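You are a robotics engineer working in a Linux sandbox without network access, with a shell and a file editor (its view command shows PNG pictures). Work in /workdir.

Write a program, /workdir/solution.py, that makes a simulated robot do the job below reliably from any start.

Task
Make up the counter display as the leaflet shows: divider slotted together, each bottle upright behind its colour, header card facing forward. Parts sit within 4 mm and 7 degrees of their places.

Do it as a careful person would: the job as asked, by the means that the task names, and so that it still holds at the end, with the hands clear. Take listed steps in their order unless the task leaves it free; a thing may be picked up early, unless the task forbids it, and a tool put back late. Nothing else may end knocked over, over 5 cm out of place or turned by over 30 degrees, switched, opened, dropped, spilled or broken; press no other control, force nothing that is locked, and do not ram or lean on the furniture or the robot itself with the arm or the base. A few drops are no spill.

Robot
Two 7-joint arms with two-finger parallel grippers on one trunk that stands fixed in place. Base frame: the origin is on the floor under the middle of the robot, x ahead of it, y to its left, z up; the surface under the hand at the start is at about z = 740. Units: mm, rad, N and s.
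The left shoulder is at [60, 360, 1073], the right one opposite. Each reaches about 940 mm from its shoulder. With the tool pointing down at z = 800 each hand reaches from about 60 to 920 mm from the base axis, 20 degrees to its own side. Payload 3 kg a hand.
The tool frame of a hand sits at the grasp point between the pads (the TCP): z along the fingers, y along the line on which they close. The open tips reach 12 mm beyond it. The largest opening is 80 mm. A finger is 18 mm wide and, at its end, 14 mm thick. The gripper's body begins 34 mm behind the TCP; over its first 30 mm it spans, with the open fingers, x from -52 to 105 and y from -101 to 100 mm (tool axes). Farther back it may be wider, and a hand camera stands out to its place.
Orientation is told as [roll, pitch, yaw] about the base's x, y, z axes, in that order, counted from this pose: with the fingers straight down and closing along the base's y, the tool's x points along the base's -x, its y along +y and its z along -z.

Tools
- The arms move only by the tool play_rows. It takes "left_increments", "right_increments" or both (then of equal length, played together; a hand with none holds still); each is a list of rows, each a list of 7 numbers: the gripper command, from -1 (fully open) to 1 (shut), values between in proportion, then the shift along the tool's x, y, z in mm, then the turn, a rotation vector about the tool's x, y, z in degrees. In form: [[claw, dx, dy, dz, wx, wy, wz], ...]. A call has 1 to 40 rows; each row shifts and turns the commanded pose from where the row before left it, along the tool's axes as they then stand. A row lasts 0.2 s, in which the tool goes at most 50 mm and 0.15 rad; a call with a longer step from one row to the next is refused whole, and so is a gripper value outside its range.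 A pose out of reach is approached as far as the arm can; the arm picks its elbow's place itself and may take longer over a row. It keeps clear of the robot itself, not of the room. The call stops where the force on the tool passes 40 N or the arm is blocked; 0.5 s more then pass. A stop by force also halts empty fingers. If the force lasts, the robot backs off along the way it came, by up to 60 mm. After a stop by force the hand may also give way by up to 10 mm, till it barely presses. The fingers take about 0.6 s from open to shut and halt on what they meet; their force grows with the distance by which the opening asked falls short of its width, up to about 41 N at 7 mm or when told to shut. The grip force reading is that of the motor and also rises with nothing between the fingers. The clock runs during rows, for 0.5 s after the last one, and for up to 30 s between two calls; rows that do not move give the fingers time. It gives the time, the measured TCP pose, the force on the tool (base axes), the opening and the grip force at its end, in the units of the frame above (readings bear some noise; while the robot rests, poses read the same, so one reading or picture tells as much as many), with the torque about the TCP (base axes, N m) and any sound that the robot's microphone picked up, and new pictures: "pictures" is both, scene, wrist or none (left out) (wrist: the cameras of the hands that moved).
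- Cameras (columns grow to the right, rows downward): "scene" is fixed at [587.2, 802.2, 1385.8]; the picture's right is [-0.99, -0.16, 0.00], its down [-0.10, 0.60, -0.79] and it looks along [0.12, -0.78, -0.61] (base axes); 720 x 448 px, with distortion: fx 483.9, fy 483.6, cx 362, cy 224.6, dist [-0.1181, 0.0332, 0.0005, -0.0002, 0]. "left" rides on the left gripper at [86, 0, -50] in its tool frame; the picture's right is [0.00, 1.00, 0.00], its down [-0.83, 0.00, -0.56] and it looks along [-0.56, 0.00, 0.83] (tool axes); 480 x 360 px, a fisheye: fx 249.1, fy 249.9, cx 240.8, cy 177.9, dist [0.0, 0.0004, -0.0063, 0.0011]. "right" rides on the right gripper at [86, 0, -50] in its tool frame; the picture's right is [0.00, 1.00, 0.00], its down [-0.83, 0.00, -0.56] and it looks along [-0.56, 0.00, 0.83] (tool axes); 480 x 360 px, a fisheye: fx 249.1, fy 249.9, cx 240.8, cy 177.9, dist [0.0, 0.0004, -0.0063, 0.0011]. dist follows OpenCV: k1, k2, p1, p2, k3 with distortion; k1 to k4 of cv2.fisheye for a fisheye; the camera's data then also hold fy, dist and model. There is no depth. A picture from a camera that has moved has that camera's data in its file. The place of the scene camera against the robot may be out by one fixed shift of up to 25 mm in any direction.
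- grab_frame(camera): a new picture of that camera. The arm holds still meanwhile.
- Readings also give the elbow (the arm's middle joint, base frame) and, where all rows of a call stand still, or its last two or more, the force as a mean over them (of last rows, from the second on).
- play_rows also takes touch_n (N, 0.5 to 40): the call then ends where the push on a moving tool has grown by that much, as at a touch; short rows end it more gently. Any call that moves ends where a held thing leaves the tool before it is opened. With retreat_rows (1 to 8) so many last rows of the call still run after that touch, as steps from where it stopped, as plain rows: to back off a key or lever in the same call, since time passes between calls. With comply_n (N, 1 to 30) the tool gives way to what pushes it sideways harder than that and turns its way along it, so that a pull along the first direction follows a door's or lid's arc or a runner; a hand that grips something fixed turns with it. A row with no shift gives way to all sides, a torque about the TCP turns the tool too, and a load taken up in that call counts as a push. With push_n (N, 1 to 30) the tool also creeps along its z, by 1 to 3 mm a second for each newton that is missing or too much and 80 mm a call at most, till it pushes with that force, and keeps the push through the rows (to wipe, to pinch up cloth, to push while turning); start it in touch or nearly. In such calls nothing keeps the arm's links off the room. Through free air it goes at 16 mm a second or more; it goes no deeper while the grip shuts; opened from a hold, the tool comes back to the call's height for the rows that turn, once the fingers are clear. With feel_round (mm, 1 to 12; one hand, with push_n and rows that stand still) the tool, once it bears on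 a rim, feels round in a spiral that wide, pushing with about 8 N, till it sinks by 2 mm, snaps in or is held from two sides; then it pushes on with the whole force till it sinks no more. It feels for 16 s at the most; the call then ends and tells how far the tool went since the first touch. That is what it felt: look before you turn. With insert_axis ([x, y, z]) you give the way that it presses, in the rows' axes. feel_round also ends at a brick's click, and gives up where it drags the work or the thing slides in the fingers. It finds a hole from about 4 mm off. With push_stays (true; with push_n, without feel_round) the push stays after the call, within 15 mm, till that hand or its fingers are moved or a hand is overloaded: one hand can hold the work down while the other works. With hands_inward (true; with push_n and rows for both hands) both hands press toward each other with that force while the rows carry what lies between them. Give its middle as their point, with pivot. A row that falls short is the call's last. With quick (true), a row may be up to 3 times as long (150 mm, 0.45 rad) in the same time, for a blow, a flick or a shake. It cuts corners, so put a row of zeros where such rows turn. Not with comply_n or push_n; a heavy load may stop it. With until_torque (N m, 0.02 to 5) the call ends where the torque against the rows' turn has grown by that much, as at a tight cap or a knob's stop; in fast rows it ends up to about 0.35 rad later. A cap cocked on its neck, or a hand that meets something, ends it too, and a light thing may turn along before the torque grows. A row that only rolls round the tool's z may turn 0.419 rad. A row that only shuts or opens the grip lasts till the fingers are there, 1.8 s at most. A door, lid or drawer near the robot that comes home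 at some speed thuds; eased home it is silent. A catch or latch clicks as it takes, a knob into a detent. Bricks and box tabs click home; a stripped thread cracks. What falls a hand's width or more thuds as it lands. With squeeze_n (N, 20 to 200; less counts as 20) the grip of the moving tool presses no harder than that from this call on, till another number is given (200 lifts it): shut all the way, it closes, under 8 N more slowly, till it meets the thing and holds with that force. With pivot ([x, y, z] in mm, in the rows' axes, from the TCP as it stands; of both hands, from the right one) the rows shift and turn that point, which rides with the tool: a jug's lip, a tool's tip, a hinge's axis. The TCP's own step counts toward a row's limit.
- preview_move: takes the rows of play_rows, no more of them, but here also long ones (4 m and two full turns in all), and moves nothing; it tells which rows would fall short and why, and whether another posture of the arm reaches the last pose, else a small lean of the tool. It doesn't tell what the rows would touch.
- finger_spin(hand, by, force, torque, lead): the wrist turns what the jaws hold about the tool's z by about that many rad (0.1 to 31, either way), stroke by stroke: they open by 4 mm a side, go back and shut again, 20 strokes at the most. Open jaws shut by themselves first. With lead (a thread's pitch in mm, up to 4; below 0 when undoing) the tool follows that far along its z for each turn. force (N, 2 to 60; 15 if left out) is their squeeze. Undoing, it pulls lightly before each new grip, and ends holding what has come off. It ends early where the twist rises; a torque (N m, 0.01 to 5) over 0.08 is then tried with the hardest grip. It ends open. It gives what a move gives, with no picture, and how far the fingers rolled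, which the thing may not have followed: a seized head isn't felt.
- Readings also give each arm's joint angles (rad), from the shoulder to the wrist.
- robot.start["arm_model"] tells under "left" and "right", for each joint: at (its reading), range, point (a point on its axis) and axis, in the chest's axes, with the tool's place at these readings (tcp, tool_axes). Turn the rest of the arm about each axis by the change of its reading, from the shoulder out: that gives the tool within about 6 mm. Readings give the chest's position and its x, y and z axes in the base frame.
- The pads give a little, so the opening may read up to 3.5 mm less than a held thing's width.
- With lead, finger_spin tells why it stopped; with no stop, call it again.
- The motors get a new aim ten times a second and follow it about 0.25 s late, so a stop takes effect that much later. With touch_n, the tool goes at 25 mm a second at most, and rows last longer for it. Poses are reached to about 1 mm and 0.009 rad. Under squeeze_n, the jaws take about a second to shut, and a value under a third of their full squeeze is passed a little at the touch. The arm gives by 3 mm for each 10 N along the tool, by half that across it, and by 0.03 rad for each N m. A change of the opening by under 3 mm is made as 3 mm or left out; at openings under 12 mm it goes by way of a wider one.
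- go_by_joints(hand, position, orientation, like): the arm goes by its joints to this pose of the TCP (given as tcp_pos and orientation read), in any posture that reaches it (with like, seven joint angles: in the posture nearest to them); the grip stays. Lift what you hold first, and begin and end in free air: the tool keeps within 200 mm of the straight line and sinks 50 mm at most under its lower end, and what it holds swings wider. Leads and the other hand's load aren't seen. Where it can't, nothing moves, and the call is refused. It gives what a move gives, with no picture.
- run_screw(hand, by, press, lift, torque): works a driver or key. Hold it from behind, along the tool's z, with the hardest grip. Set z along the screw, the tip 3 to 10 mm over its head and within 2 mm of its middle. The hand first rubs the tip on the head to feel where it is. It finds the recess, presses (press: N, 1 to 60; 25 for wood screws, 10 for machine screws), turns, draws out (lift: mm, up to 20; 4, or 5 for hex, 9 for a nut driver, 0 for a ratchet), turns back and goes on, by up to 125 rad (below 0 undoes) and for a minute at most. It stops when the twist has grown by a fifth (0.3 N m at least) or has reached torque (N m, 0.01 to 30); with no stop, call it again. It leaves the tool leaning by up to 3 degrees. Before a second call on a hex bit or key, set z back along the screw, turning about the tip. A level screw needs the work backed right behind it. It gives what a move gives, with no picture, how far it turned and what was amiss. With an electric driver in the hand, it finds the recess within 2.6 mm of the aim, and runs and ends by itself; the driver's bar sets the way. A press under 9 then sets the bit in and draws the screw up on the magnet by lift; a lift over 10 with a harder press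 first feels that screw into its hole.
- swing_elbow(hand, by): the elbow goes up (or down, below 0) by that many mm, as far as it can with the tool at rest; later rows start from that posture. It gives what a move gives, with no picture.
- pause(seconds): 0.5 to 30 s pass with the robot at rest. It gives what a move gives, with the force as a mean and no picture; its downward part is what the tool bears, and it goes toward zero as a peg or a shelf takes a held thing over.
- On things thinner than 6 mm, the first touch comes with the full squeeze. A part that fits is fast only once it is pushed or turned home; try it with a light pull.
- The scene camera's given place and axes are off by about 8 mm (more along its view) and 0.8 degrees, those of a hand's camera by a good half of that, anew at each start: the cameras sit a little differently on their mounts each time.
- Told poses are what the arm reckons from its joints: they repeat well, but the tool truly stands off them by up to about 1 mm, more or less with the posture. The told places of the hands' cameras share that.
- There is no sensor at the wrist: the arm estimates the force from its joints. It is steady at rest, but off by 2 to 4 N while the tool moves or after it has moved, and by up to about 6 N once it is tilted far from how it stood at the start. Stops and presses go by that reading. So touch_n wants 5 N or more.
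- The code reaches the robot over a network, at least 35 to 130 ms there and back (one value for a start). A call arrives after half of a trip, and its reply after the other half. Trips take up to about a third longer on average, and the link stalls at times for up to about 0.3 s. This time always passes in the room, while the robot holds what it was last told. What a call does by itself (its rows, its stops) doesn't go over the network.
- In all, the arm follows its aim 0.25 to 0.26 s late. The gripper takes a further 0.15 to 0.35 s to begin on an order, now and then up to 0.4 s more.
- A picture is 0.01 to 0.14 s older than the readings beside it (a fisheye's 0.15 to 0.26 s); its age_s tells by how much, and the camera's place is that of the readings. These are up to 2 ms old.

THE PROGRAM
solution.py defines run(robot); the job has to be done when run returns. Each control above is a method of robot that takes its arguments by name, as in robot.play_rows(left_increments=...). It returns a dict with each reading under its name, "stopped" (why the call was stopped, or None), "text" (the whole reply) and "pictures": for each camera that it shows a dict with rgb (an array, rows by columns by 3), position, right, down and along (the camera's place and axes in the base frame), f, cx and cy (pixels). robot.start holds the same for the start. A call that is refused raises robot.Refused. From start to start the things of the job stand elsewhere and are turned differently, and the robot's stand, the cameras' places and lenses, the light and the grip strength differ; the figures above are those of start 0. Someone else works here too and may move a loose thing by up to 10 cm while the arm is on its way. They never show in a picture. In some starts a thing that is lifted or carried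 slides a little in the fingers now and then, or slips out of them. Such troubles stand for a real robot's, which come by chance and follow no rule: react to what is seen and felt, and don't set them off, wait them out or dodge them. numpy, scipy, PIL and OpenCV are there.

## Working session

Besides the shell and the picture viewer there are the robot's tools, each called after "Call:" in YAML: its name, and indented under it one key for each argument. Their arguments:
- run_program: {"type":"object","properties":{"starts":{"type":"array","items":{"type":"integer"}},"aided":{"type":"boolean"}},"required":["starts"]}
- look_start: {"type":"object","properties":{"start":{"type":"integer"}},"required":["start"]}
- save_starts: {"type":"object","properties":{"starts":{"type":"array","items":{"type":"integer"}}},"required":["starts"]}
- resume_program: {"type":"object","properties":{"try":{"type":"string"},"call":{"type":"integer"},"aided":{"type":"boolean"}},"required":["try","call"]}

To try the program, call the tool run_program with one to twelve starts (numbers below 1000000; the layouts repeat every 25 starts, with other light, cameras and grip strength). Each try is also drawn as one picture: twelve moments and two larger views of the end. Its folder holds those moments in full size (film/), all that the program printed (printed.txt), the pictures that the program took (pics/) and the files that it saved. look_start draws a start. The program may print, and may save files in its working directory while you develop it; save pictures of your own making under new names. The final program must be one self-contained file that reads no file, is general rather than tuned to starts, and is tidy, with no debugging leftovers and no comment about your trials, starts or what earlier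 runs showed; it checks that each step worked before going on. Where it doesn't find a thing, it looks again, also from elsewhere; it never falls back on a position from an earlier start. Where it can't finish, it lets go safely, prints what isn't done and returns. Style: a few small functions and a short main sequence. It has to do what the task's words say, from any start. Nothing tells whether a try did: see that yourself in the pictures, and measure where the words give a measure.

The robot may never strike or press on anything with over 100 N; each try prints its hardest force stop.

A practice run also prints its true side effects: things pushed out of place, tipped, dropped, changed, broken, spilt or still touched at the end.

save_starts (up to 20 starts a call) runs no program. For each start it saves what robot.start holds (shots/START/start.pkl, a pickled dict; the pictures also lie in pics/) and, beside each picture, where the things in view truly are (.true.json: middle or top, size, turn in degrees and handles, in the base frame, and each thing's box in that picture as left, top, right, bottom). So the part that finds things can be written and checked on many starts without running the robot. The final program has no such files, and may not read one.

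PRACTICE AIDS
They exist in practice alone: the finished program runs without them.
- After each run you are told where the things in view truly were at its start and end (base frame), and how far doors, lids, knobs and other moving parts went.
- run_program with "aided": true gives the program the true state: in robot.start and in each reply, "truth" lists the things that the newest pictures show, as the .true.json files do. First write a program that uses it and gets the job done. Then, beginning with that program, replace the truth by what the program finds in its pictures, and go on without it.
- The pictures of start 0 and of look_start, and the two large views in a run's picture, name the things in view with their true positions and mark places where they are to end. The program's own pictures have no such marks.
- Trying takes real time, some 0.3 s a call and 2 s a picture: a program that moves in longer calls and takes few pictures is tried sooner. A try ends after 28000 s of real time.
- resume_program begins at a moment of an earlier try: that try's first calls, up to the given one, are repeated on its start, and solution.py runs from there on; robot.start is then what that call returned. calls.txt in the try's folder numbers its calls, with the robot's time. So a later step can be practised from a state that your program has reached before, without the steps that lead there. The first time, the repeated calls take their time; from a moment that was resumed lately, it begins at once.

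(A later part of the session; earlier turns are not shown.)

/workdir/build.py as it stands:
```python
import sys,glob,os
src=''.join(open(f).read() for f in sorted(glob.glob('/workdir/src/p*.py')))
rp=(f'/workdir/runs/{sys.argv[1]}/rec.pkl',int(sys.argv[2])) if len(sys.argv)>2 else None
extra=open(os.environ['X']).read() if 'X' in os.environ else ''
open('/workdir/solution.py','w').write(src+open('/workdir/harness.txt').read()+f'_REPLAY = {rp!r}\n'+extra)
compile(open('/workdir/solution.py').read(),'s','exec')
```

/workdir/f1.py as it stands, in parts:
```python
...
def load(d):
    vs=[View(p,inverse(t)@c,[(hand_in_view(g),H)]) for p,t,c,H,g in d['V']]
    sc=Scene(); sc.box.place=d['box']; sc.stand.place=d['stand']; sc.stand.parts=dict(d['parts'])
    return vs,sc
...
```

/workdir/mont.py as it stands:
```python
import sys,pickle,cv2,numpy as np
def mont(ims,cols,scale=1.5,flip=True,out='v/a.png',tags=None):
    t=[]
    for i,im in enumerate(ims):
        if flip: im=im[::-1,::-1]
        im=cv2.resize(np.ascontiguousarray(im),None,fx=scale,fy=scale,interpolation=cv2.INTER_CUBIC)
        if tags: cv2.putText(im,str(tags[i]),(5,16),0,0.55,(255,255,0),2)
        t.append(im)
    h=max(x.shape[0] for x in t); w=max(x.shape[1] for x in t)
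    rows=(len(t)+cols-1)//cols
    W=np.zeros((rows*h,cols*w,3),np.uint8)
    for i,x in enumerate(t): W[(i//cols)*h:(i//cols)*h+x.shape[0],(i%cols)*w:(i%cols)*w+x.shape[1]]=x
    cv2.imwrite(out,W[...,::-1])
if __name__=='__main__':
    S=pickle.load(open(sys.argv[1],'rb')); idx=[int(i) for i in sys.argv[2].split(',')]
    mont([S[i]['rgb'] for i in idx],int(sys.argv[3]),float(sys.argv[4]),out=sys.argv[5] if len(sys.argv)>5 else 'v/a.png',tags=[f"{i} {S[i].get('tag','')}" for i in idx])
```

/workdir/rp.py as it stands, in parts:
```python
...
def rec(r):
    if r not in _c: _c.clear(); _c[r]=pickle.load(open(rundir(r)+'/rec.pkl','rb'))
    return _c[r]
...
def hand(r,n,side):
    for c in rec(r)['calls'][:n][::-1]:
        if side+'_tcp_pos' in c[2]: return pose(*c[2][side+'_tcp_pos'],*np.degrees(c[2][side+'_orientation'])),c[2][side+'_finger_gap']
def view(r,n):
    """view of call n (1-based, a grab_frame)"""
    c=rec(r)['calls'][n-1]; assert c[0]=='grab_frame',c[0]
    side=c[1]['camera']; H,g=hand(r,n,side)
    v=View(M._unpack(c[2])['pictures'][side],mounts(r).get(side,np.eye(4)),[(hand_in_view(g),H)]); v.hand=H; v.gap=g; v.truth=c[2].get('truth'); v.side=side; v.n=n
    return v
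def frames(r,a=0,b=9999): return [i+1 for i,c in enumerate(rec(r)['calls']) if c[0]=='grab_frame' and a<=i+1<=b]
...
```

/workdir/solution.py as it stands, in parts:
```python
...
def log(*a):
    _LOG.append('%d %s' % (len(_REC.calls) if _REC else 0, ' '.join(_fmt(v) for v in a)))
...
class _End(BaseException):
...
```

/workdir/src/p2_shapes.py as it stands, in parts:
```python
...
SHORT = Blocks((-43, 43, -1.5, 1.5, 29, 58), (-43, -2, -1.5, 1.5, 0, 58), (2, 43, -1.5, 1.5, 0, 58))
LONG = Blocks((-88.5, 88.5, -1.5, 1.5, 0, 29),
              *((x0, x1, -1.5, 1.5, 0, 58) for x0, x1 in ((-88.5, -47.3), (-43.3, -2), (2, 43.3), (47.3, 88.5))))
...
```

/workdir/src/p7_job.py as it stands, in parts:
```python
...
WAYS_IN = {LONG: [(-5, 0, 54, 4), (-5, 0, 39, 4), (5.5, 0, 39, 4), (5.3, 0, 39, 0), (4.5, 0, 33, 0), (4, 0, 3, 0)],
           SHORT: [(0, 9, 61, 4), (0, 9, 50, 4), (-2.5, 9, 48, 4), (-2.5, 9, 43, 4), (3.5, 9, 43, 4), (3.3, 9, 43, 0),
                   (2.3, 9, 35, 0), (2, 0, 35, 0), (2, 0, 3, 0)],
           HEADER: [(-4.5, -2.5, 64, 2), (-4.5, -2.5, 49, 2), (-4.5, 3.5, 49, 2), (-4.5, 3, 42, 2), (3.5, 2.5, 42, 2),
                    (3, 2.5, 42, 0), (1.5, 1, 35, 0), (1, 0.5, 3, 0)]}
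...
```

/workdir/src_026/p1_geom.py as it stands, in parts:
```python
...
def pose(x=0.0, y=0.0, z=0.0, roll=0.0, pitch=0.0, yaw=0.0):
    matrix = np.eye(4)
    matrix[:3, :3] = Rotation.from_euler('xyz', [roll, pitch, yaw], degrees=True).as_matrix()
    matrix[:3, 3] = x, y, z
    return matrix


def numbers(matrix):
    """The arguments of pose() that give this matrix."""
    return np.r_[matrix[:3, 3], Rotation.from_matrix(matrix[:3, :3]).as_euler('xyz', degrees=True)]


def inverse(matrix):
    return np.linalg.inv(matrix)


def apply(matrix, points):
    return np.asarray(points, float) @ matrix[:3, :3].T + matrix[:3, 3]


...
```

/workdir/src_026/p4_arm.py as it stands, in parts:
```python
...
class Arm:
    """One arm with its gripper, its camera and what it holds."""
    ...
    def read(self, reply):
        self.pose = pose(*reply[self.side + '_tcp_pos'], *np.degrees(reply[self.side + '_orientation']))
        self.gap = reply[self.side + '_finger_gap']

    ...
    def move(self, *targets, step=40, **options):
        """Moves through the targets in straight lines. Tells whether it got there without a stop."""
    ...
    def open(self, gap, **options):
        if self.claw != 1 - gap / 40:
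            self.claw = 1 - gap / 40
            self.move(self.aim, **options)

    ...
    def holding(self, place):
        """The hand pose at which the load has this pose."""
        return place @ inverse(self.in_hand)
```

```bash
cd /workdir && grep -h -e 'from side' runs/031_start7/log.txt; for s in 9 3 21; do echo == $s; n=$(grep -m1 'from side' runs/031_start$s/log.txt | cut -d' ' -f1); W=190 ./lg 031_start$s $n | grep -v -e confirm -e search -e swing | head -32; done
```

```text
128 from side [-0.7 -0.4 -0.3] 0.79 near [-0.7 -0.4 -0.3] 0.79
174 from side [-0.3 -0.5 -0.4] 0.90 near [-0.4 -0.5 -0.3] 0.85
209 from side [-0.8 1.8 1.2] 0.92 near [-0.3 1.5 0.1] 0.81
244 from side [-1.4 0.6 1.3] 0.88 near [-1.4 0.7 1.4] 0.87
257 from side [0.3 0.3 -0.3] 0.92 near [0.3 0.3 -0.3] 0.91
565 from side [-1.6 0.4 -0.0] 0.93 near [-1.6 0.4 0.0] 0.93
== 9
180 from side [-0.6 -1.1 0.2] 0.86 near [-0.6 -1.1 0.2] 0.87
183 card_in_hand [-56.0 -1.7 -32.3 -0.0 -0.2 0.0] 0.79
186 seated [4.8 0.6 22.6 0.2 0.3 0.1]
193 from side [-4.4 11.3 9.0] 0.82 near [0.5 0.4 1.1] 0.31
193 set down [818.8 239.6 770.0 0.0 -8.8 -55.1]
204 from side [0.5 0.8 -0.6] 0.82 near [0.5 0.8 -0.6] 0.82
207 card_in_hand [-55.7 -1.5 -32.0 -0.1 -0.1 -0.0] 0.85
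210 seated [-5.1 1.4 77.2 0.3 4.1 -0.2]
217 from side [43.6 -42.5 -25.0] 0.72 near [3.7 0.2 -1.9] 0.34
217 set down [772.9 231.1 802.3 0.1 25.1 169.9]
218   l [772.9 231.1 842.3 0.1 25.1 169.9] e [-5.9 -0.0 12.3 -0.1 0.9 0.3] g 1.80 F (-1.20 2.20 24.40) ASTRAY
219   l [772.9 231.1 842.3 0.1 25.1 169.9] e [-6.4 0.0 11.5 0.2 1.1 -0.1] g 2.00 F (0.80 0.30 3.90) stopped in row 1 (left hand): the force on the tool passed its limit at 48 N (the readings
219 STOPPED the left arm is held up
219 set down [727.8 245.7 802.3 0.1 25.1 170.5]
220   l [727.8 245.7 842.3 0.1 25.1 170.5] e [-1.3 -0.2 5.4 -0.1 0.6 0.0] g 2.00 F (-4.30 2.70 13.80) ASTRAY
239 SETBACK a grip missed
252 SETBACK a grip missed
264   l [548.1 595.3 766.0 0.0 0.0 -120.6] e [0.7 0.1 6.0 0.0 0.0 0.1] g 38.00 F (3.30 -1.40 2.30) stopped in row 4 (left hand): the force on the tool passed its limit at 40 N (the readings 
265 SETBACK a grip missed
278 SETBACK a grip missed
290   l [548.2 595.5 766.0 0.0 0.0 -120.5] e [0.6 -1.0 6.0 0.1 -0.1 -0.1] g 38.00 F (2.70 -0.10 2.60) stopped in row 4 (left hand): the force on the tool passed its limit at 40 N (the readin
291 SETBACK a grip missed
303   l [548.1 595.5 766.0 0.0 0.0 -120.5] e [0.6 -0.0 6.1 0.0 -0.1 -0.2] g 38.00 F (2.60 -0.40 0.00) stopped in row 4 (left hand): the force on the tool passed its limit at 40 N (the readin
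304 SETBACK a grip missed
304 STOPPED a grip missed
306 cpu 95.86
== 3
142 from side [-1.0 0.1 -0.4] 0.85 near [-1.0 0.1 -0.4] 0.85
145 card_in_hand [-56.1 -0.8 -31.7 0.0 0.0 0.1] 0.66
149 seated [4.5 0.5 0.2 0.0 0.0 0.1]
160 tilt (2 2 2)
168 find_card long strip [0.7 -2.1 4.0 0.0 0.0 -179.9] 0.60
173 find_card short strip 1 [0.2 -110.6 8.0 -1.5 0.0 -0.0] 0.88
188 from side [-15.2 44.9 89.3] 0.97 near [-0.6 1.8 0.0] 0.94
191 corner -1.00 0.76 -0.65 0.53
191 card_in_hand [-21.9 0.2 -32.8 -0.0 0.0 -0.5] 0.70
191 long [0.6 0.5 0.0 0.0 0.0 -0.0] 0.63
194 seated [3.4 10.1 40.1 0.3 0.4 0.1]
201 from side [-2.6 2.0 3.8] 0.85 near [-2.6 2.0 3.7] 0.86
204 corner -0.80 0.73 -0.64 0.51
204 card_in_hand [-22.7 0.0 -32.8 -0.0 0.0 -0.1] 0.53
204 long [1.1 0.2 0.0 0.0 0.0 0.0] 0.61
207 seated [2.5 9.2 39.6 0.1 0.4 0.1]
214 from side [-1.7 1.6 3.5] 0.90 near [-1.6 1.6 3.4] 0.91
217 corner 0.60 0.71 -0.65 0.53
217 card_in_hand [-22.1 0.3 -32.8 0.0 0.0 0.5] 0.47
217 long [0.9 0.2 0.0 0.0 0.0 0.1] 0.66
220 seated [2.9 8.9 39.8 -0.1 0.2 0.3]
227 from side [-3.2 2.6 4.4] 0.88 near [-3.1 2.6 4.3] 0.88
230 corner -0.00 0.67 -0.65 0.54
230 card_in_hand [-22.1 0.0 -32.8 0.0 0.0 0.5] 0.50
230 long [0.6 0.1 0.0 0.0 0.0 -0.2] 0.59
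233 seated [-1.8 8.1 54.6 -0.1 4.1 -0.1]
240 from side [-2.9 2.4 4.6] 0.92 near [-2.8 2.4 4.5] 0.91
243 corner -0.90 0.69 -0.65 0.56
243 card_in_hand [-23.0 0.1 -32.8 0.0 0.0 0.4] 0.49
243 long [-0.3 2.8 0.0 0.0 0.0 0.3] 0.26
243 SETBACK the long strip doesn't stand
249 from side [-1.7 3.6 4.7] 0.94 near [-1.7 3.6 4.5] 0.94
== 21
128 from side [-0.4 -1.9 -1.0] 0.72 near [-1.7 -1.8 1.7] 0.70
131 card_in_hand [-55.9 -0.1 -32.1 -0.0 -0.1 0.1] 0.96
135 seated [2.8 -0.4 -0.5 -0.0 -0.2 0.0]
146 tilt (3 3 3)
154 find_card long strip [-0.1 -2.1 4.0 0.0 0.0 -0.7] 0.74
159 find_card short strip 1 [-0.3 -111.2 8.0 -2.7 0.0 0.0] 0.84
174 from side [5.2 -5.3 -9.7] 0.89 near [3.9 -4.8 -2.0] 0.63
174 set down [631.6 505.8 774.4 0.0 9.7 -40.5]
185 from side [-1.4 2.1 1.2] 0.99 near [-1.5 1.9 1.3] 0.97
188 corner -1.60 0.76 -0.46 0.67
188 card_in_hand [-22.7 -0.7 -32.0 -0.1 0.0 0.2] 0.58
188 long [0.0 0.6 0.0 0.0 0.0 -0.4] 0.75
192 seated [2.1 0.6 -0.7 -0.2 -0.1 -0.0]
200 find_card short strip 1 [0.4 -5.0 4.0 0.0 0.0 89.8] 0.73
205 find_card short strip 2 [0.3 -55.3 8.0 -1.1 0.0 -0.0] 0.85
220 from side [0.0 1.2 1.5] 0.90 near [0.0 1.2 1.4] 0.90
227 SETBACK the box is not where it was
233 from side [42.9 -22.9 -53.5] 0.70 near [-1.7 -3.6 -1.5] 0.37
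233 set down [645.0 184.0 790.3 0.0 53.5 163.3]
234   l [645.0 184.0 830.3 0.0 53.5 163.3] e [-105.2 -0.9 76.7 0.1 0.0 0.1] g 3.10 F (-0.50 0.90 0.60) ASTRAY
235   l [645.0 184.0 830.3 0.0 53.5 163.3] e [-100.2 0.7 73.2 0.1 -0.7 0.0] g 3.10 F (-1.00 -0.50 0.50) ASTRAY
235 STOPPED the left arm is held up
235 set down [644.3 241.2 790.3 0.0 53.5 168.5]
236   l [644.3 241.2 830.3 -0.0 53.5 168.5] e [-105.8 30.9 68.9 2.5 -0.8 -2.0] g 3.10 F (0.00 0.30 -0.60) ASTRAY
237   l [644.3 241.2 830.3 -0.0 53.5 168.5] e [-103.2 2.3 74.0 -0.2 -1.5 -0.1] g 3.10 F (-0.20 0.10 -1.60) ASTRAY
237 STOPPED the left arm is held up
257 cpu 40.51
```

```bash
cd /workdir && W=200 ./lg 031_start3 191 194 all; W=200 ./lg 031_start3 206 207 all; W=200 ./lg 031_start9 183 190 all;  W=200 ./lg 031_start7 209 246 | grep -e seated -e TOUCH; python - <<'EOF'
from rp import *
ims=[view('031_start3',n).rgb.astype(np.uint8) for n in (191,193)]+[view('031_start9',n).rgb.astype(np.uint8) for n in (183,185)]+[view('031_start21',233).rgb.astype(np.uint8),view('031_start9',217).rgb.astype(np.uint8)]
mont(ims,3,1,True,'v/a.png')
for n in (191,193,204): print([ (t['name'][:5],t['centre'],t['yaw'],t['tilt']) for t in rec('031_start3')['calls'][n-1][2]['truth'] if 'bottle' not in t['name'] and t['centre'][1]<200])
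EOF
```

```text
191 confirm box [648.0 89.4 130.4] moved [-0.1 0.8 -0.1] 0.90
191 corner -1.00 0.76 -0.65 0.53
191 card_in_hand [-21.9 0.2 -32.8 -0.0 0.0 -0.5] 0.70
191 long [0.6 0.5 0.0 0.0 0.0 -0.0] 0.63
192   l [637.2 69.3 854.2 0.0 4.0 -139.1] e [-0.3 1.0 0.8 0.1 -0.1 0.2] g 2.90 F (-0.50 0.20 0.20) 
193 snap
194   l [631.7 76.3 779.8 0.0 -0.0 -139.1] e [1.7 9.9 37.0 0.3 0.4 0.1] g 2.90 F (1.70 -0.50 0.60) TOUCH 19
194 seated [3.4 10.1 40.1 0.3 0.4 0.1]
206 snap
207   l [629.7 73.7 779.8 -0.0 -0.0 -140.5] e [0.7 9.2 36.5 0.1 0.4 0.1] g 2.90 F (-0.20 0.20 1.30) TOUCH 18
207 seated [2.5 9.2 39.6 0.1 0.4 0.1]
183 confirm box [642.8 55.0 -95.6] moved [-0.3 -0.3 -0.0] 0.96
183 card_in_hand [-56.0 -1.7 -32.3 -0.0 -0.2 0.0] 0.79
184   l [635.7 2.0 847.3 -0.0 4.2 -95.6] e [-0.3 1.3 0.6 -0.0 -0.2 0.3] g 3.00 F (1.70 0.40 0.60) 
185 snap
186   l [635.1 -4.6 779.1 0.0 0.2 -95.6] e [0.9 0.6 19.3 0.2 0.3 0.1] g 3.00 F (0.20 1.00 2.60) TOUCH 21
186 seated [4.8 0.6 22.6 0.2 0.3 0.1]
187   l [635.6 -5.7 856.8 0.2 0.6 -95.5] e [-0.1 -0.2 0.4 -0.5 -0.3 0.0] g 3.00 F (1.20 -0.50 -0.80) 
188   l [814.4 237.3 888.9 0.0 0.0 -95.5] e [0.4 0.6 -1.3 -0.2 -0.1 -0.1] g 3.00 F (2.10 0.60 1.00) 
189   l [814.4 237.3 888.6 0.0 0.0 -58.3] e [0.6 0.3 -0.8 -0.4 -0.3 -0.3] g 3.00 F (0.20 0.70 0.70) 
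190   r swing [598.2 118.8 1000.0 0.0 -30.0 41.7] e [-0.8 -0.8 0.2 -0.1 -0.1 -0.2] 
216 seated [1.5 0.4 0.2 -0.1 0.2 -0.1]Traceback (most recent call last):
  File "<stdin>", line 2, in <module>
  File "/workdir/rp.py", line 24, in view
    c=rec(r)['calls'][n-1]; assert c[0]=='grab_frame',c[0]
                                   ^^^^^^^^^^^^^^^^^^
AssertionError: go_by_joints
```

View /workdir/v/a.png

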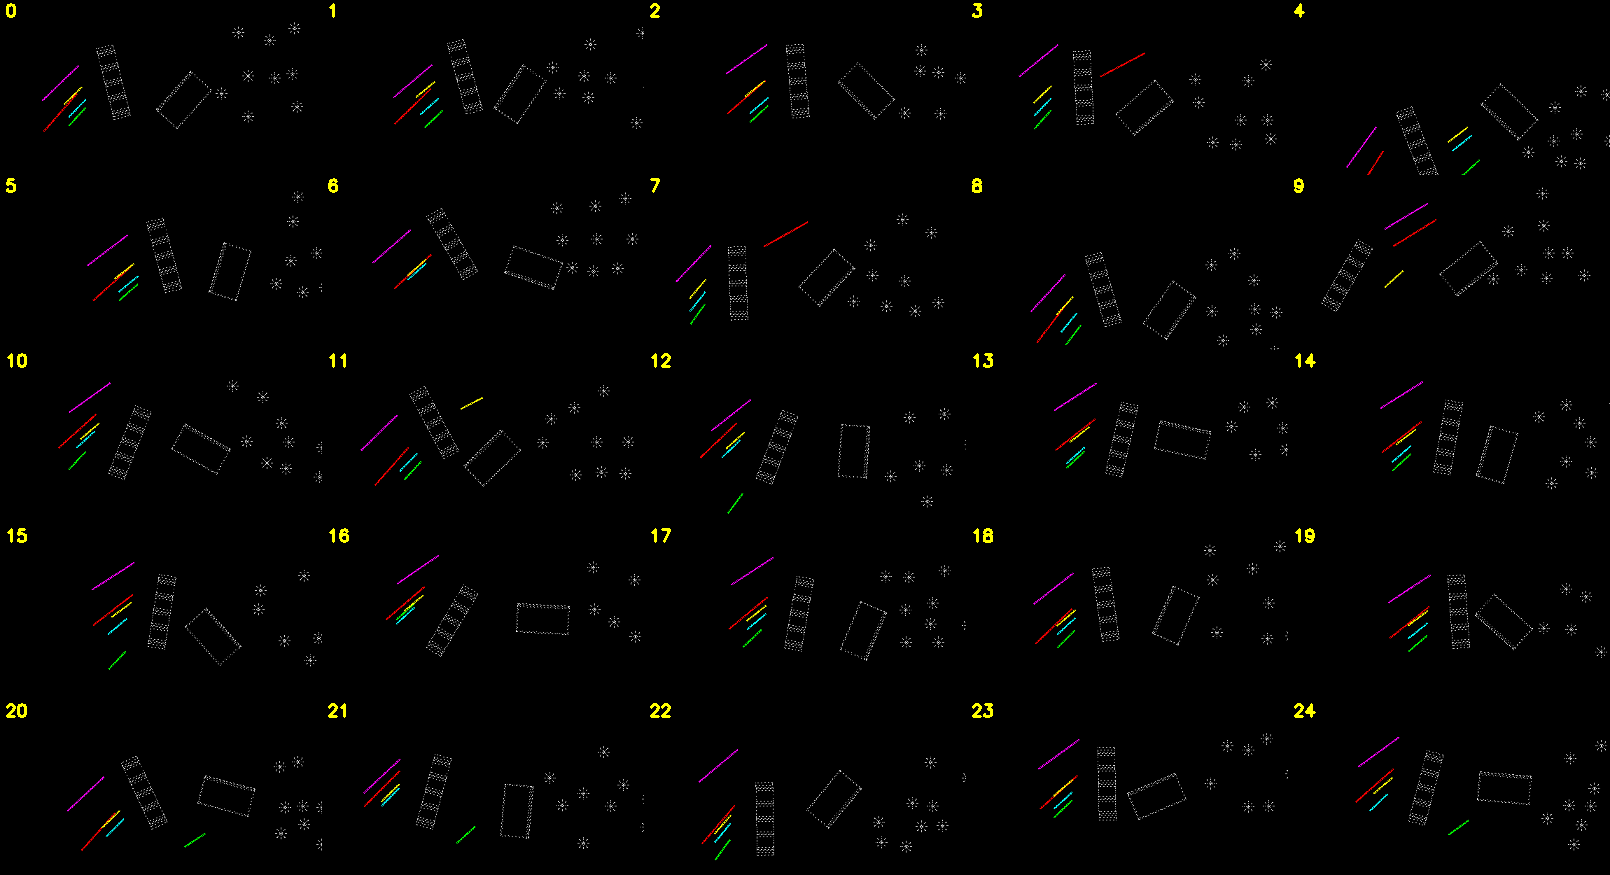

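```bash
cd /workdir && python - <<'EOF'
from rp import *
def f(r,n): return view(r,frames(r,0,n)[-1]).rgb.astype(np.uint8)
ims=[f('031_start3',191),f('031_start3',193),f('031_start3',201),f('031_start9',185),f('031_start9',193),f('031_start9',217),f('031_start21',220),f('031_start21',224),f('031_start21',233)]
mont(ims,3,1,True,'v/a.png')
for r,ns in (('031_start3',(191,193,204)),('031_start9',(183,185,193,207,217)),('031_start21',(220,224,233))):
  for n in ns:
    n=frames(r,0,n)[-1]; print(r,n,hand(r,n,'left')[0][:3,3].round(),[ (t['name'][:5],t['centre'],t['yaw'],t['tilt']) for t in rec(r)['calls'][n-1][2]['truth'] if 'bottle' not in t['name'] and (t['centre'][1]<200 or t['centre'][2]>785) and 'header' not in t['name']])
EOF
```

```text
031_start3 191 [666. 105. 867.] [('count', [648.0, 91.0, 771.0], 130.0, 0), ('long ', [650.0, 93.0, 773.0], -50.0, 0), ('short', [683.0, 119.0, 863.0], -139.0, 0), ('leafl', [869.0, -18.0, 873.0], -94.0, 0)]
031_start3 193 [638.  69. 855.] [('count', [648.0, 91.0, 771.0], 130.0, 0), ('long ', [650.0, 93.0, 773.0], -50.0, 0), ('short', [655.0, 83.0, 853.0], -139.0, 4), ('leafl', [869.0, -18.0, 873.0], -94.0, 0)]
031_start3 204 [664. 104. 867.] [('count', [647.0, 87.0, 771.0], 129.0, 0), ('long ', [649.0, 90.0, 773.0], -51.0, 0), ('short', [681.0, 118.0, 865.0], -139.0, 4), ('leafl', [869.0, -18.0, 873.0], -94.0, 0)]
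031_start9 183 [640.  54. 872.] [('count', [644.0, 56.0, 771.0], -96.0, 0), ('long ', [646.0, 111.0, 869.0], -95.0, 0)]
031_start9 185 [637.   2. 848.] [('count', [644.0, 56.0, 771.0], -96.0, 0), ('long ', [643.0, 59.0, 848.0], -95.0, 4)]
031_start9 192 [815. 237. 887.] [('count', [644.0, 53.0, 771.0], -95.0, 0), ('long ', [785.0, 286.0, 893.0], -59.0, 8), ('leafl', [1111.0, 25.0, 873.0], -93.0, 0)]
031_start9 207 [638.  55. 870.] [('count', [644.0, 53.0, 771.0], -95.0, 0), ('long ', [644.0, 111.0, 867.0], -96.0, 0)]
031_start9 216 [827. 223. 891.] [('long ', [814.0, 244.0, 841.0], -59.0, 24), ('leafl', [1111.0, 25.0, 873.0], -93.0, 0)]
031_start21 219 [675. 490. 835.] [('count', [604.0, 52.0, 771.0], 174.0, 0), ('long ', [604.0, 55.0, 773.0], 174.0, 0), ('short', [605.0, 56.0, 773.0], -95.0, 0), ('short', [660.0, 505.0, 832.0], -45.0, 0)]
031_start21 223 [651.  70. 867.] [('count', [597.0, 27.0, 771.0], 167.0, 0), ('long ', [597.0, 31.0, 773.0], 167.0, 0), ('short', [598.0, 32.0, 773.0], -102.0, 0), ('short', [651.0, 72.0, 831.0], -95.0, 52), ('leafl', [981.0, -76.0, 873.0], -88.0, 0)]
031_start21 232 [ 656.  173. 1060.] [('count', [597.0, 27.0, 771.0], 167.0, 0), ('long ', [597.0, 31.0, 773.0], 167.0, 0), ('short', [598.0, 32.0, 773.0], -102.0, 0), ('short', [655.0, 175.0, 1024.0], -57.0, 52)]
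```

View /workdir/v/a.png

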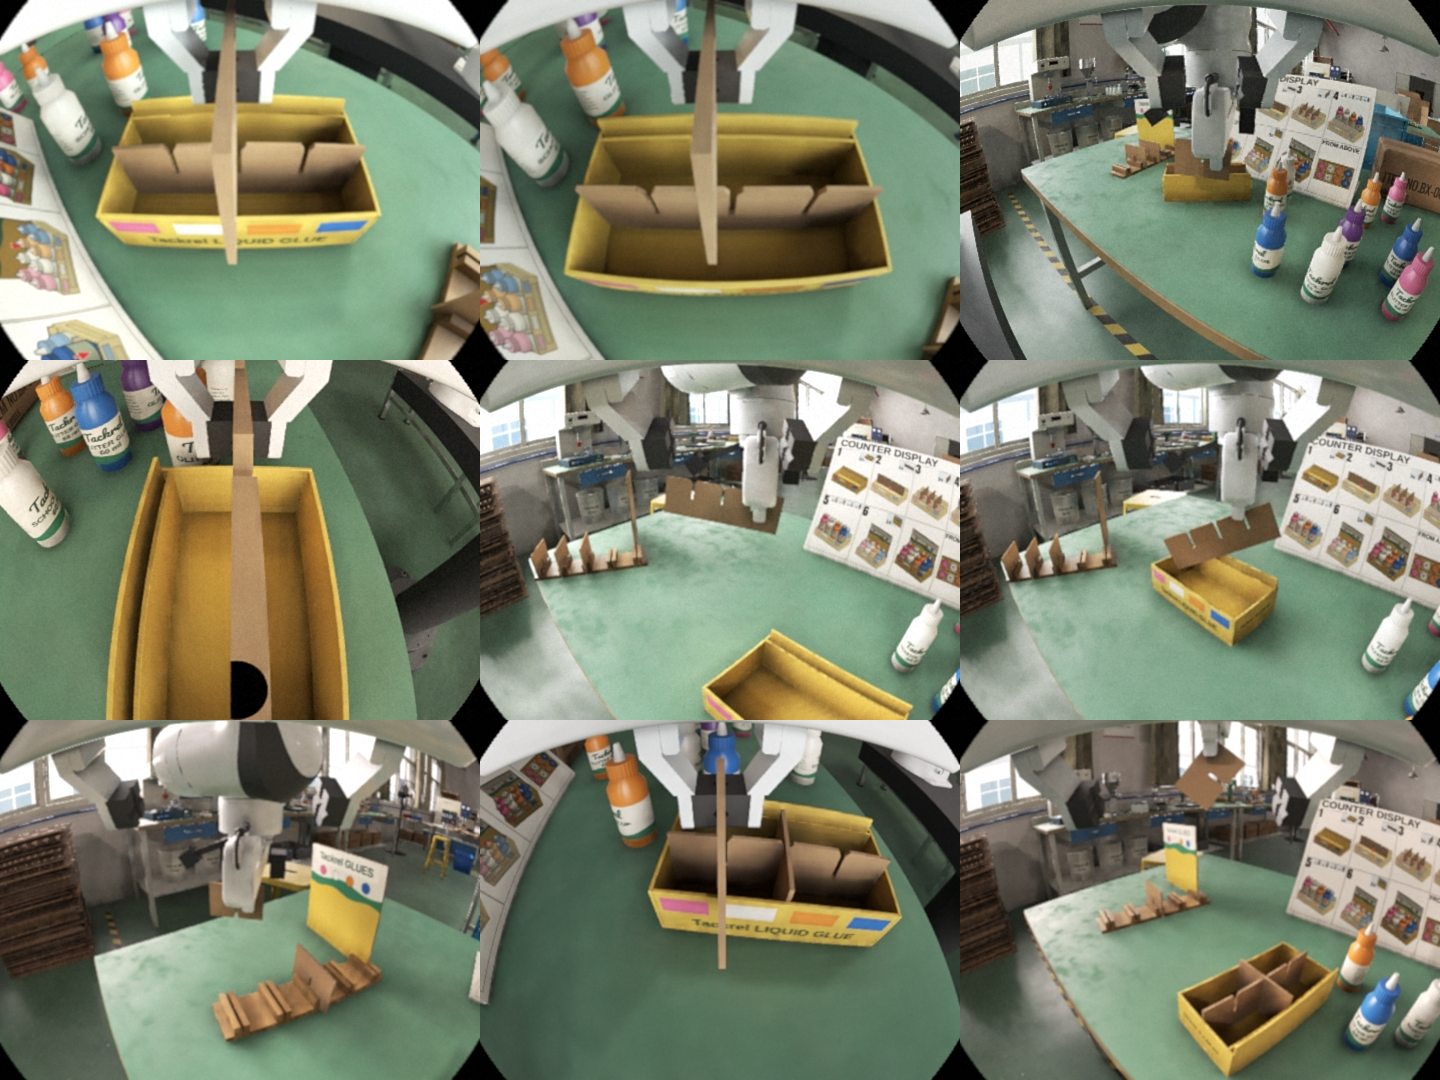

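```bash
cd /workdir && grep -h -B3 seated runs/025*/log.txt | grep seated | tr -d '[]' | awk '$5>9' | wc -l; grep -h seated runs/025*/log.txt | wc -l; python - <<'EOF'
from rp import *
rows=rec('031_start3')['calls'][193][1]['left_increments']
open('x4.txt','w').write('''
def _run(robot):
    rows = %r
    for k, row in enumerate(rows[:21]):
        r = robot.play_rows(left_increments=[row], touch_n=7, **({'pictures': 'scene'} if k >= 8 else {}))
        if k >= 8: log(k, np.array(r['left_tcp_pos']), np.degrees(r['left_orientation']), np.array(r['left_ft_force']), [(np.array(t['centre']), t['yaw'], t['tilt']) for t in r['truth'] if t['centre'][1] < 200 and t['name'][:4] in ('coun', 'long', 'shor')], bool(r['stopped']))
''' % rows)
EOF
X=x4.txt python build.py
```

```text
8
126
```

Call:
resume_program:
  try: "031_start3"
  call: 193
  aided: true

```text
start 3: the program ran to its end; ended at 294 s after 21 calls; force stops 0; side effects: wj strip is still touched; picture: runs/032_start3/film.png
truly, at the start (base frame, mm): counter box middle [620.0, 122.0, 771.0], turned 101.0 degrees; long divider strip middle [747.0, 333.0, 777.0], turned -87.0 degrees; short divider strip middle [582.0, 324.0, 777.0], turned -87.0 degrees; short divider strip middle [637.0, 327.0, 777.0], turned -87.0 degrees; short divider strip middle [692.0, 330.0, 777.0], turned -87.0 degrees; header card middle [800.0, 336.0, 833.0], turned -87.0 degrees; blue display bottle middle [496.0, -132.0, 797.0], turned -148.0 degrees; white display bottle middle [488.0, -215.0, 797.0], turned -98.0 degrees; pink display bottle middle [509.0, -339.0, 797.0], turned -86.0 degrees; orange display bottle middle [639.0, -82.0, 797.0], turned -100.0 degrees; blue display bottle middle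 [575.0, -327.0, 797.0], turned -89.0 degrees; white display bottle middle [720.0, -70.0, 797.0], turned -100.0 degrees; orange display bottle middle [715.0, -258.0, 797.0], turned -112.0 degrees; pink display bottle middle [774.0, -321.0, 797.0], turned -95.0 degrees; purple display bottle middle [575.0, -232.0, 797.0], turned -67.0 degrees; strip stand middle [692.0, 330.0, 752.0], turned -87.0 degrees
truly, at the end (base frame, mm): counter box middle [645.0, 89.0, 771.0], turned 131.0 degrees; long divider strip middle [647.0, 91.0, 773.0], turned -49.0 degrees; short divider strip middle [648.0, 91.0, 808.0], turned -139.0 degrees; short divider strip middle [635.0, 327.0, 777.0], turned -87.0 degrees; short divider strip middle [690.0, 330.0, 777.0], turned -87.0 degrees; blue display bottle middle [496.0, -132.0, 797.0], turned -148.0 degrees; white display bottle middle [488.0, -215.0, 797.0], turned -98.0 degrees; pink display bottle middle [509.0, -339.0, 797.0], turned -86.0 degrees; orange display bottle middle [639.0, -82.0, 797.0], turned -100.0 degrees; blue display bottle middle [575.0, -327.0, 797.0], turned -89.0 degrees; white display bottle middle [720.0, -70.0, 797.0], turned -100.0 degrees; orange display bottle middle [715.0, -258.0, 797.0], turned -112.0 degrees; pink display bottle middle [774.0, -321.0, 797.0], turned -95.0 degrees; leaflet middle [869.0, -18.0, 873.0], turned -94.0 degrees; strip stand middle [690.0, 330.0, 752.0], turned -86.0 degrees; purple display bottle middle [575.0, -232.0, 797.0], turned -67.0 degrees
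```

```bash
cd /workdir && cat runs/032_start3/log.txt | sed 's/\.0\([] ]\)/\1/g; s/\.00//g' | cut -c1-200
```

```text
9 8 [639.6 70.9 823.9] [-0.1 4.3 -138.9] [0.6 -0.7 0.9] (([648 91 771] 130 0) ([650 93 773] -50 2) ([656 86 822] -139 4)) False
10 9 [639.7 71 820.9] [-0.1 4.3 -138.9] [0 -1.9 1] (([648 91 771] 130 0) ([650 94 773] -50 3) ([657 85 819] -139 4)) False
11 10 [637 69.5 820.5] [-0.1 4.3 -139] [0.4 -1.3 -0.5] (([647 90 771] 130 0) ([649 92 773] -50 0) ([654 84 819] -139 4)) False
12 11 [634.8 67.2 820.7] [-0.1 4.3 -138.9] [0.8 -0.8 -0.7] (([645 88 771] 131 0) ([646 90 773] -49 0) ([652 82 819] -139 4)) False
13 12 [635.5 67.7 820.6] [0.1 2.7 -138.9] [0.2 -0.2 -1.5] (([644 88 771] 131 0) ([646 90 773] -49 1) ([652 82 818] -139 3)) False
14 13 [635.8 68.1 819.8] [0 1.6 -138.9] [0.6 -1.4 -0.3] (([644 88 771] 131 0) ([646 90 773] -49 1) ([652 83 817] -139 2)) False
15 14 [636.3 68.4 820.1] [0.1 0.1 -138.9] [0.8 0.1 0.1] (([644 87 771] 131 0) ([646 90 773] -49 1) ([653 83 817] -139 0)) False
16 15 [636.5 68.5 816.9] [0.2 0 -138.9] [1.1 -0.5 0.2] (([644 87 771] 131 0) ([646 90 773] -49 1) ([653 83 813] -139 0)) False
17 16 [637.5 68.9 814.3] [0.2 0 -138.9] [1.5 -0.8 -0.6] (([645 88 771] 131 0) ([647 91 773] -49 2) ([654 83 811] -139 0)) False
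18 17 [637.6 68.9 812] [0.2 0 -138.9] [1.6 -0.4 0.5] (([645 88 771] 131 0) ([647 91 773] -49 2) ([654 83 808] -139 0)) False
19 18 [635.3 72.2 811.3] [0.2 0 -138.9] [2.6 -0.9 0.6] (([645 89 771] 131 0) ([647 91 773] -49 1) ([652 86 808] -139 0)) False
20 19 [633.1 74 811.1] [0.2 0 -138.9] [1.7 -1.7 0.4] (([645 89 771] 131 0) ([647 91 773] -49 1) ([650 89 808] -139 0)) False
21 20 [631.6 76.4 811.3] [0.2 0 -138.9] [2.6 -1.9 -0.4] (([645 89 771] 131 0) ([647 91 773] -49 1) ([648 91 808] -139 0)) False
21 cpu 0.60
```

```bash
cd /workdir && cat > x5.txt <<'EOF'
def _run(robot):
    arm = Arm(robot, 'left'); arm.claw = 1
    shape, aim, ih = (SHORT, pose(637.2, 69.3, 854.2, 0, 4, -139.1), pose(-21.9, 0.2, -32.8, yaw=-0.5)) if arm.pose[1, 3] > 30 else (LONG, pose(635.7, 2.0, 847.3, 0, 4.2, -95.6), pose(-56, -1.7, -32.3, 0, -0.2, 0))
    arm.load, arm.aim, arm.in_hand = shape, aim, ih
    corner = pose(shape.half_length); x, y, z, p = WAYS_IN[shape][0]
    place = pose(z=-15) @ aim @ ih @ inverse(corner @ pose(x, y, z, pitch=p) @ inverse(corner))
    way = [arm.holding(place @ corner @ pose(x, y, z, pitch=p) @ inverse(corner)) for x, y, z, p in WAYS_IN[shape]]
    rows = []
    class R:
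        def play_rows(self, left_increments, **k): rows.extend(left_increments); raise _End()
    arm.robot = R()
    try: arm.move(*way, step=4)
    except _End: pass
    arm.robot = robot
    def T(k, r):
        arm.read(r); rel = lambda t: apply(inverse(place), t['centre'])
        log(k, numbers(inverse(place) @ arm.pose @ ih @ corner @ pose(-shape.half_length * 2))[[0, 2, 4]] + (shape.half_length, 0, 0), np.array(r['left_ft_force']), [(rel(t), t['tilt']) for t in r['truth'] if t['centre'][1] < 200 and t['name'][:4] in ('coun', 'long', 'shor')], bool(r['stopped']))
    log(len(rows))
    T('a', robot.play_rows(left_increments=rows[:_N], touch_n=7, pictures='scene'))
    for k in range(_N, _N + 5): T(k, robot.play_rows(left_increments=rows[k:k + 1], touch_n=7, pictures='scene'))
_N = 15
EOF
X=x5.txt python build.py
```

```text
(no output)
```

Call:
resume_program:
  try: "031_start3"
  call: 193
  aided: true

```text
start 3: the program ran to its end; ended at 286 s after 6 calls; force stops 0; side effects: wj strip is still touched; picture: runs/033_start3/film.png
truly, at the start (base frame, mm): counter box middle [620.0, 122.0, 771.0], turned 101.0 degrees; long divider strip middle [747.0, 333.0, 777.0], turned -87.0 degrees; short divider strip middle [582.0, 324.0, 777.0], turned -87.0 degrees; short divider strip middle [637.0, 327.0, 777.0], turned -87.0 degrees; short divider strip middle [692.0, 330.0, 777.0], turned -87.0 degrees; header card middle [800.0, 336.0, 833.0], turned -87.0 degrees; blue display bottle middle [496.0, -132.0, 797.0], turned -148.0 degrees; white display bottle middle [488.0, -215.0, 797.0], turned -98.0 degrees; pink display bottle middle [509.0, -339.0, 797.0], turned -86.0 degrees; orange display bottle middle [639.0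, -82.0, 797.0], turned -100.0 degrees; blue display bottle middle [575.0, -327.0, 797.0], turned -89.0 degrees; white display bottle middle [720.0, -70.0, 797.0], turned -100.0 degrees; orange display bottle middle [715.0, -258.0, 797.0], turned -112.0 degrees; pink display bottle middle [774.0, -321.0, 797.0], turned -95.0 degrees; purple display bottle middle [575.0, -232.0, 797.0], turned -67.0 degrees; strip stand middle [692.0, 330.0, 752.0], turned -87.0 degrees
truly, at the end (base frame, mm): counter box middle [645.0, 88.0, 771.0], turned 130.0 degrees; long divider strip middle [648.0, 91.0, 773.0], turned -50.0 degrees; short divider strip middle [650.0, 88.0, 808.0], turned -139.0 degrees; short divider strip middle [635.0, 327.0, 777.0], turned -87.0 degrees; short divider strip middle [690.0, 330.0, 777.0], turned -87.0 degrees; header card middle [795.0, 422.0, 830.0], turned -87.0 degrees; blue display bottle middle [496.0, -132.0, 797.0], turned -148.0 degrees; white display bottle middle [488.0, -215.0, 797.0], turned -98.0 degrees; pink display bottle middle [509.0, -339.0, 797.0], turned -86.0 degrees; orange display bottle middle [639.0, -82.0, 797.0], turned -100.0 degrees; blue display bottle middle [575.0, -327.0, 797.0], turned -89.0 degrees; white display bottle middle [720.0, -70.0, 797.0], turned -100.0 degrees; orange display bottle middle [715.0, -258.0, 797.0], turned -112.0 degrees; pink display bottle middle [774.0, -321.0, 797.0], turned -95.0 degrees; leaflet middle [869.0, -18.0, 873.0], turned -94.0 degrees; strip stand middle [690.0, 330.0, 752.0], turned -86.0 degrees
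```

```bash
cd /workdir && cat runs/033_start3/log.txt | cut -c1-200; python - <<'EOF'
import json
for t in json.load(open('shots/3/pics/000_scene.true.json'))['things']:
    if 'bottle' not in t['name']: print(t['name'],t.get('size'),end='; ')
EOF
```

```text
0 29
1 a [3.9 43.0 0.0] [1.0 -0.3 -0.4] (([6.8 0.6 27.0] 0) ([3.4 -0.4 29.0] 0) ([4.0 9.6 72.0] 0)) False
2 15 [3.5 40.4 0.0] [1.7 -0.2 0.2] (([6.8 0.6 27.0] 0) ([3.4 -0.4 29.0] 0) ([3.3 8.8 69.0] 0)) False
3 16 [2.6 37.9 0.0] [2.2 0.6 0.3] (([6.2 -0.2 27.0] 0) ([3.4 -0.4 29.0] 1) ([1.9 8.7 67.0] 0)) False
4 17 [2.2 35.0 0.1] [1.3 0.0 -0.1] (([6.2 -0.2 27.0] 0) ([2.0 -0.5 29.0] 1) ([1.8 10.1 64.0] 0)) False
5 18 [2.1 35.0 0.0] [1.1 -0.9 1.0] (([6.2 -0.2 27.0] 0) ([2.6 0.3 29.0] 0) ([2.1 5.9 65.0] 0)) False
6 19 [2.1 34.6 0.0] [0.6 -2.0 0.7] (([6.2 -0.2 27.0] 0) ([2.0 -0.5 29.0] 1) ([2.4 3.1 64.0] 0)) False
6 cpu 0.33
counter box [185.0, 101.0, 62.0]; long divider strip [177.0, 3.0, 58.0]; short divider strip [86.0, 3.0, 58.0]; short divider strip [86.0, 3.0, 58.0]; short divider strip [86.0, 3.0, 58.0]; header card [177.0, 3.0, 170.0]; strip stand [60.0, 260.0, 24.0]; 
```

```bash
cd /workdir && ls && wc -l src/*.py && cat build.py && cat harness.txt
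```

```text
ba0.py
bots.pkl
build.py
cal10.pkl
cal4.npy
cards.pkl
core.py
dev.py
e1.py
e2.py
e3.py
e4.py
ed.py
ex1.py
ex2.py
ex3.py
ex4.py
ex5.py
ex6.py
f1.py
f2.py
fallen.pkl
harness.txt
lg
lib0.py
lib1.py
mk.py
mk2.py
mk3.py
mk4.py
mk5.py
mont.py
o0.txt
o1.txt
pics
rect.py
replay.py
rp.py
runs
shots
solution.py
src
src_020
src_025
src_026
st7.pkl
st_022_start7_680.pkl
stands.pkl
start0
state.py
summ.py
sv
sv.py
t1.py
t10.py
t11.py
t12.py
t13.py
t14.py
t15.py
t16.py
t17.py
t18.py
t19.py
t2.py
t20.py
t21.py
t22.py
t23.py
t24.py
t25.py
t26.py
t27.py
t3.py
t30.py
t31.py
t4.py
t5.py
t6.py
t7.py
t8.py
t9.py
t_a.py
t_b.py
t_c.py
tr.py
v
x1.txt
x2.txt
x3.txt
x4.txt
x5.txt
xd.txt
xs.txt
  153 src/p1_geom.py
   87 src/p2_shapes.py
  240 src/p3_vision.py
  172 src/p4_arm.py
  245 src/p5_plan.py
  267 src/p6_find.py
  515 src/p7_job.py
 1679 total
import sys,glob,os
src=''.join(open(f).read() for f in sorted(glob.glob('/workdir/src/p*.py')))
rp=(f'/workdir/runs/{sys.argv[1]}/rec.pkl',int(sys.argv[2])) if len(sys.argv)>2 else None
extra=open(os.environ['X']).read() if 'X' in os.environ else ''
open('/workdir/solution.py','w').write(src+open('/workdir/harness.txt').read()+f'_REPLAY = {rp!r}\n'+extra)
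compile(open('/workdir/solution.py').read(),'s','exec')

# ======== dev harness
import pickle as _pickle, traceback as _tb, time as _time
np.set_printoptions(suppress=True, linewidth=250, precision=2)
_LOG = []
_REC = None
def _fmt(a):
    if isinstance(a, (float, np.floating)): return '%.2f' % a
    if isinstance(a, np.ndarray): return '[' + ' '.join('%.1f' % v if abs(v) >= 1 or a.ndim == 1 and len(a) in (2, 3, 6) else '%.2f' % v for v in a.ravel()) + ']'
    if isinstance(a, (list, tuple)): return '(' + ' '.join(_fmt(v) for v in a) + ')'
    return str(a)
def log(*a):
    _LOG.append('%d %s' % (len(_REC.calls) if _REC else 0, ' '.join(_fmt(v) for v in a)))
def snap(arm):
    arm.robot.grab_frame(camera=arm.side)
    log('snap')
def _pack(reply):
    r = dict(reply); r.pop('text', None) if not r.get('stopped') else None
    r['pictures'] = {k: {**p, 'rgb': cv2.imencode('.png', p['rgb'], [cv2.IMWRITE_PNG_COMPRESSION, 1])[1].tobytes()} for k, p in (r.get('pictures') or {}).items()}
    return r
def _unpack(r):
    r = dict(r)
    r['pictures'] = {k: {**p, 'rgb': cv2.imdecode(np.frombuffer(p['rgb'], np.uint8), 1)} for k, p in r['pictures'].items()}
    return r
class _End(BaseException):
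    pass
class _Recorder:
    def __init__(self, robot, old=None, upto=0):
        self.robot, self.old, self.upto, self.calls = robot, old, upto, []
        self.Refused = robot.Refused if robot else type('Refused', (Exception,), {})
        self.start = _unpack(old['start']) if old else robot.start
    def __getattr__(self, name):
        def call(**kw):
            n = len(self.calls)
            if n < self.upto:
                c = self.old['calls'][n]
                assert c[0] == name, (n, c[0], name)
                self.calls.append(c)
                reply = _unpack(c[2])
            else:
                if self.robot is None: raise _End()
                reply = getattr(self.robot, name)(**kw)
                self.calls.append((name, kw, _pack(reply)))
            if 'ound' in reply.get('text', '') and 'sound' in reply.get('text', '').lower(): log('SOUND', [l for l in reply['text'].split('\n') if 'sound' in l.lower()])
            return reply
        return call
_run = run
def run(robot):
    global _REC
    old = _pickle.load(open(_REPLAY[0], 'rb')) if _REPLAY else None
    _REC = _Recorder(robot, old, _REPLAY[1] if _REPLAY else 0)
    t0 = _time.process_time()
    try:
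        _run(_REC)
    except Exception:
        log(_tb.format_exc()); print(_tb.format_exc()[-60:])
    finally:
        log('cpu', _time.process_time() - t0)
        open('log.txt', 'w').write('\n'.join(_LOG) + '\n')
        _pickle.dump({'start': _pack(_REC.start), 'calls': _REC.calls}, open('rec.pkl', 'wb'))
```

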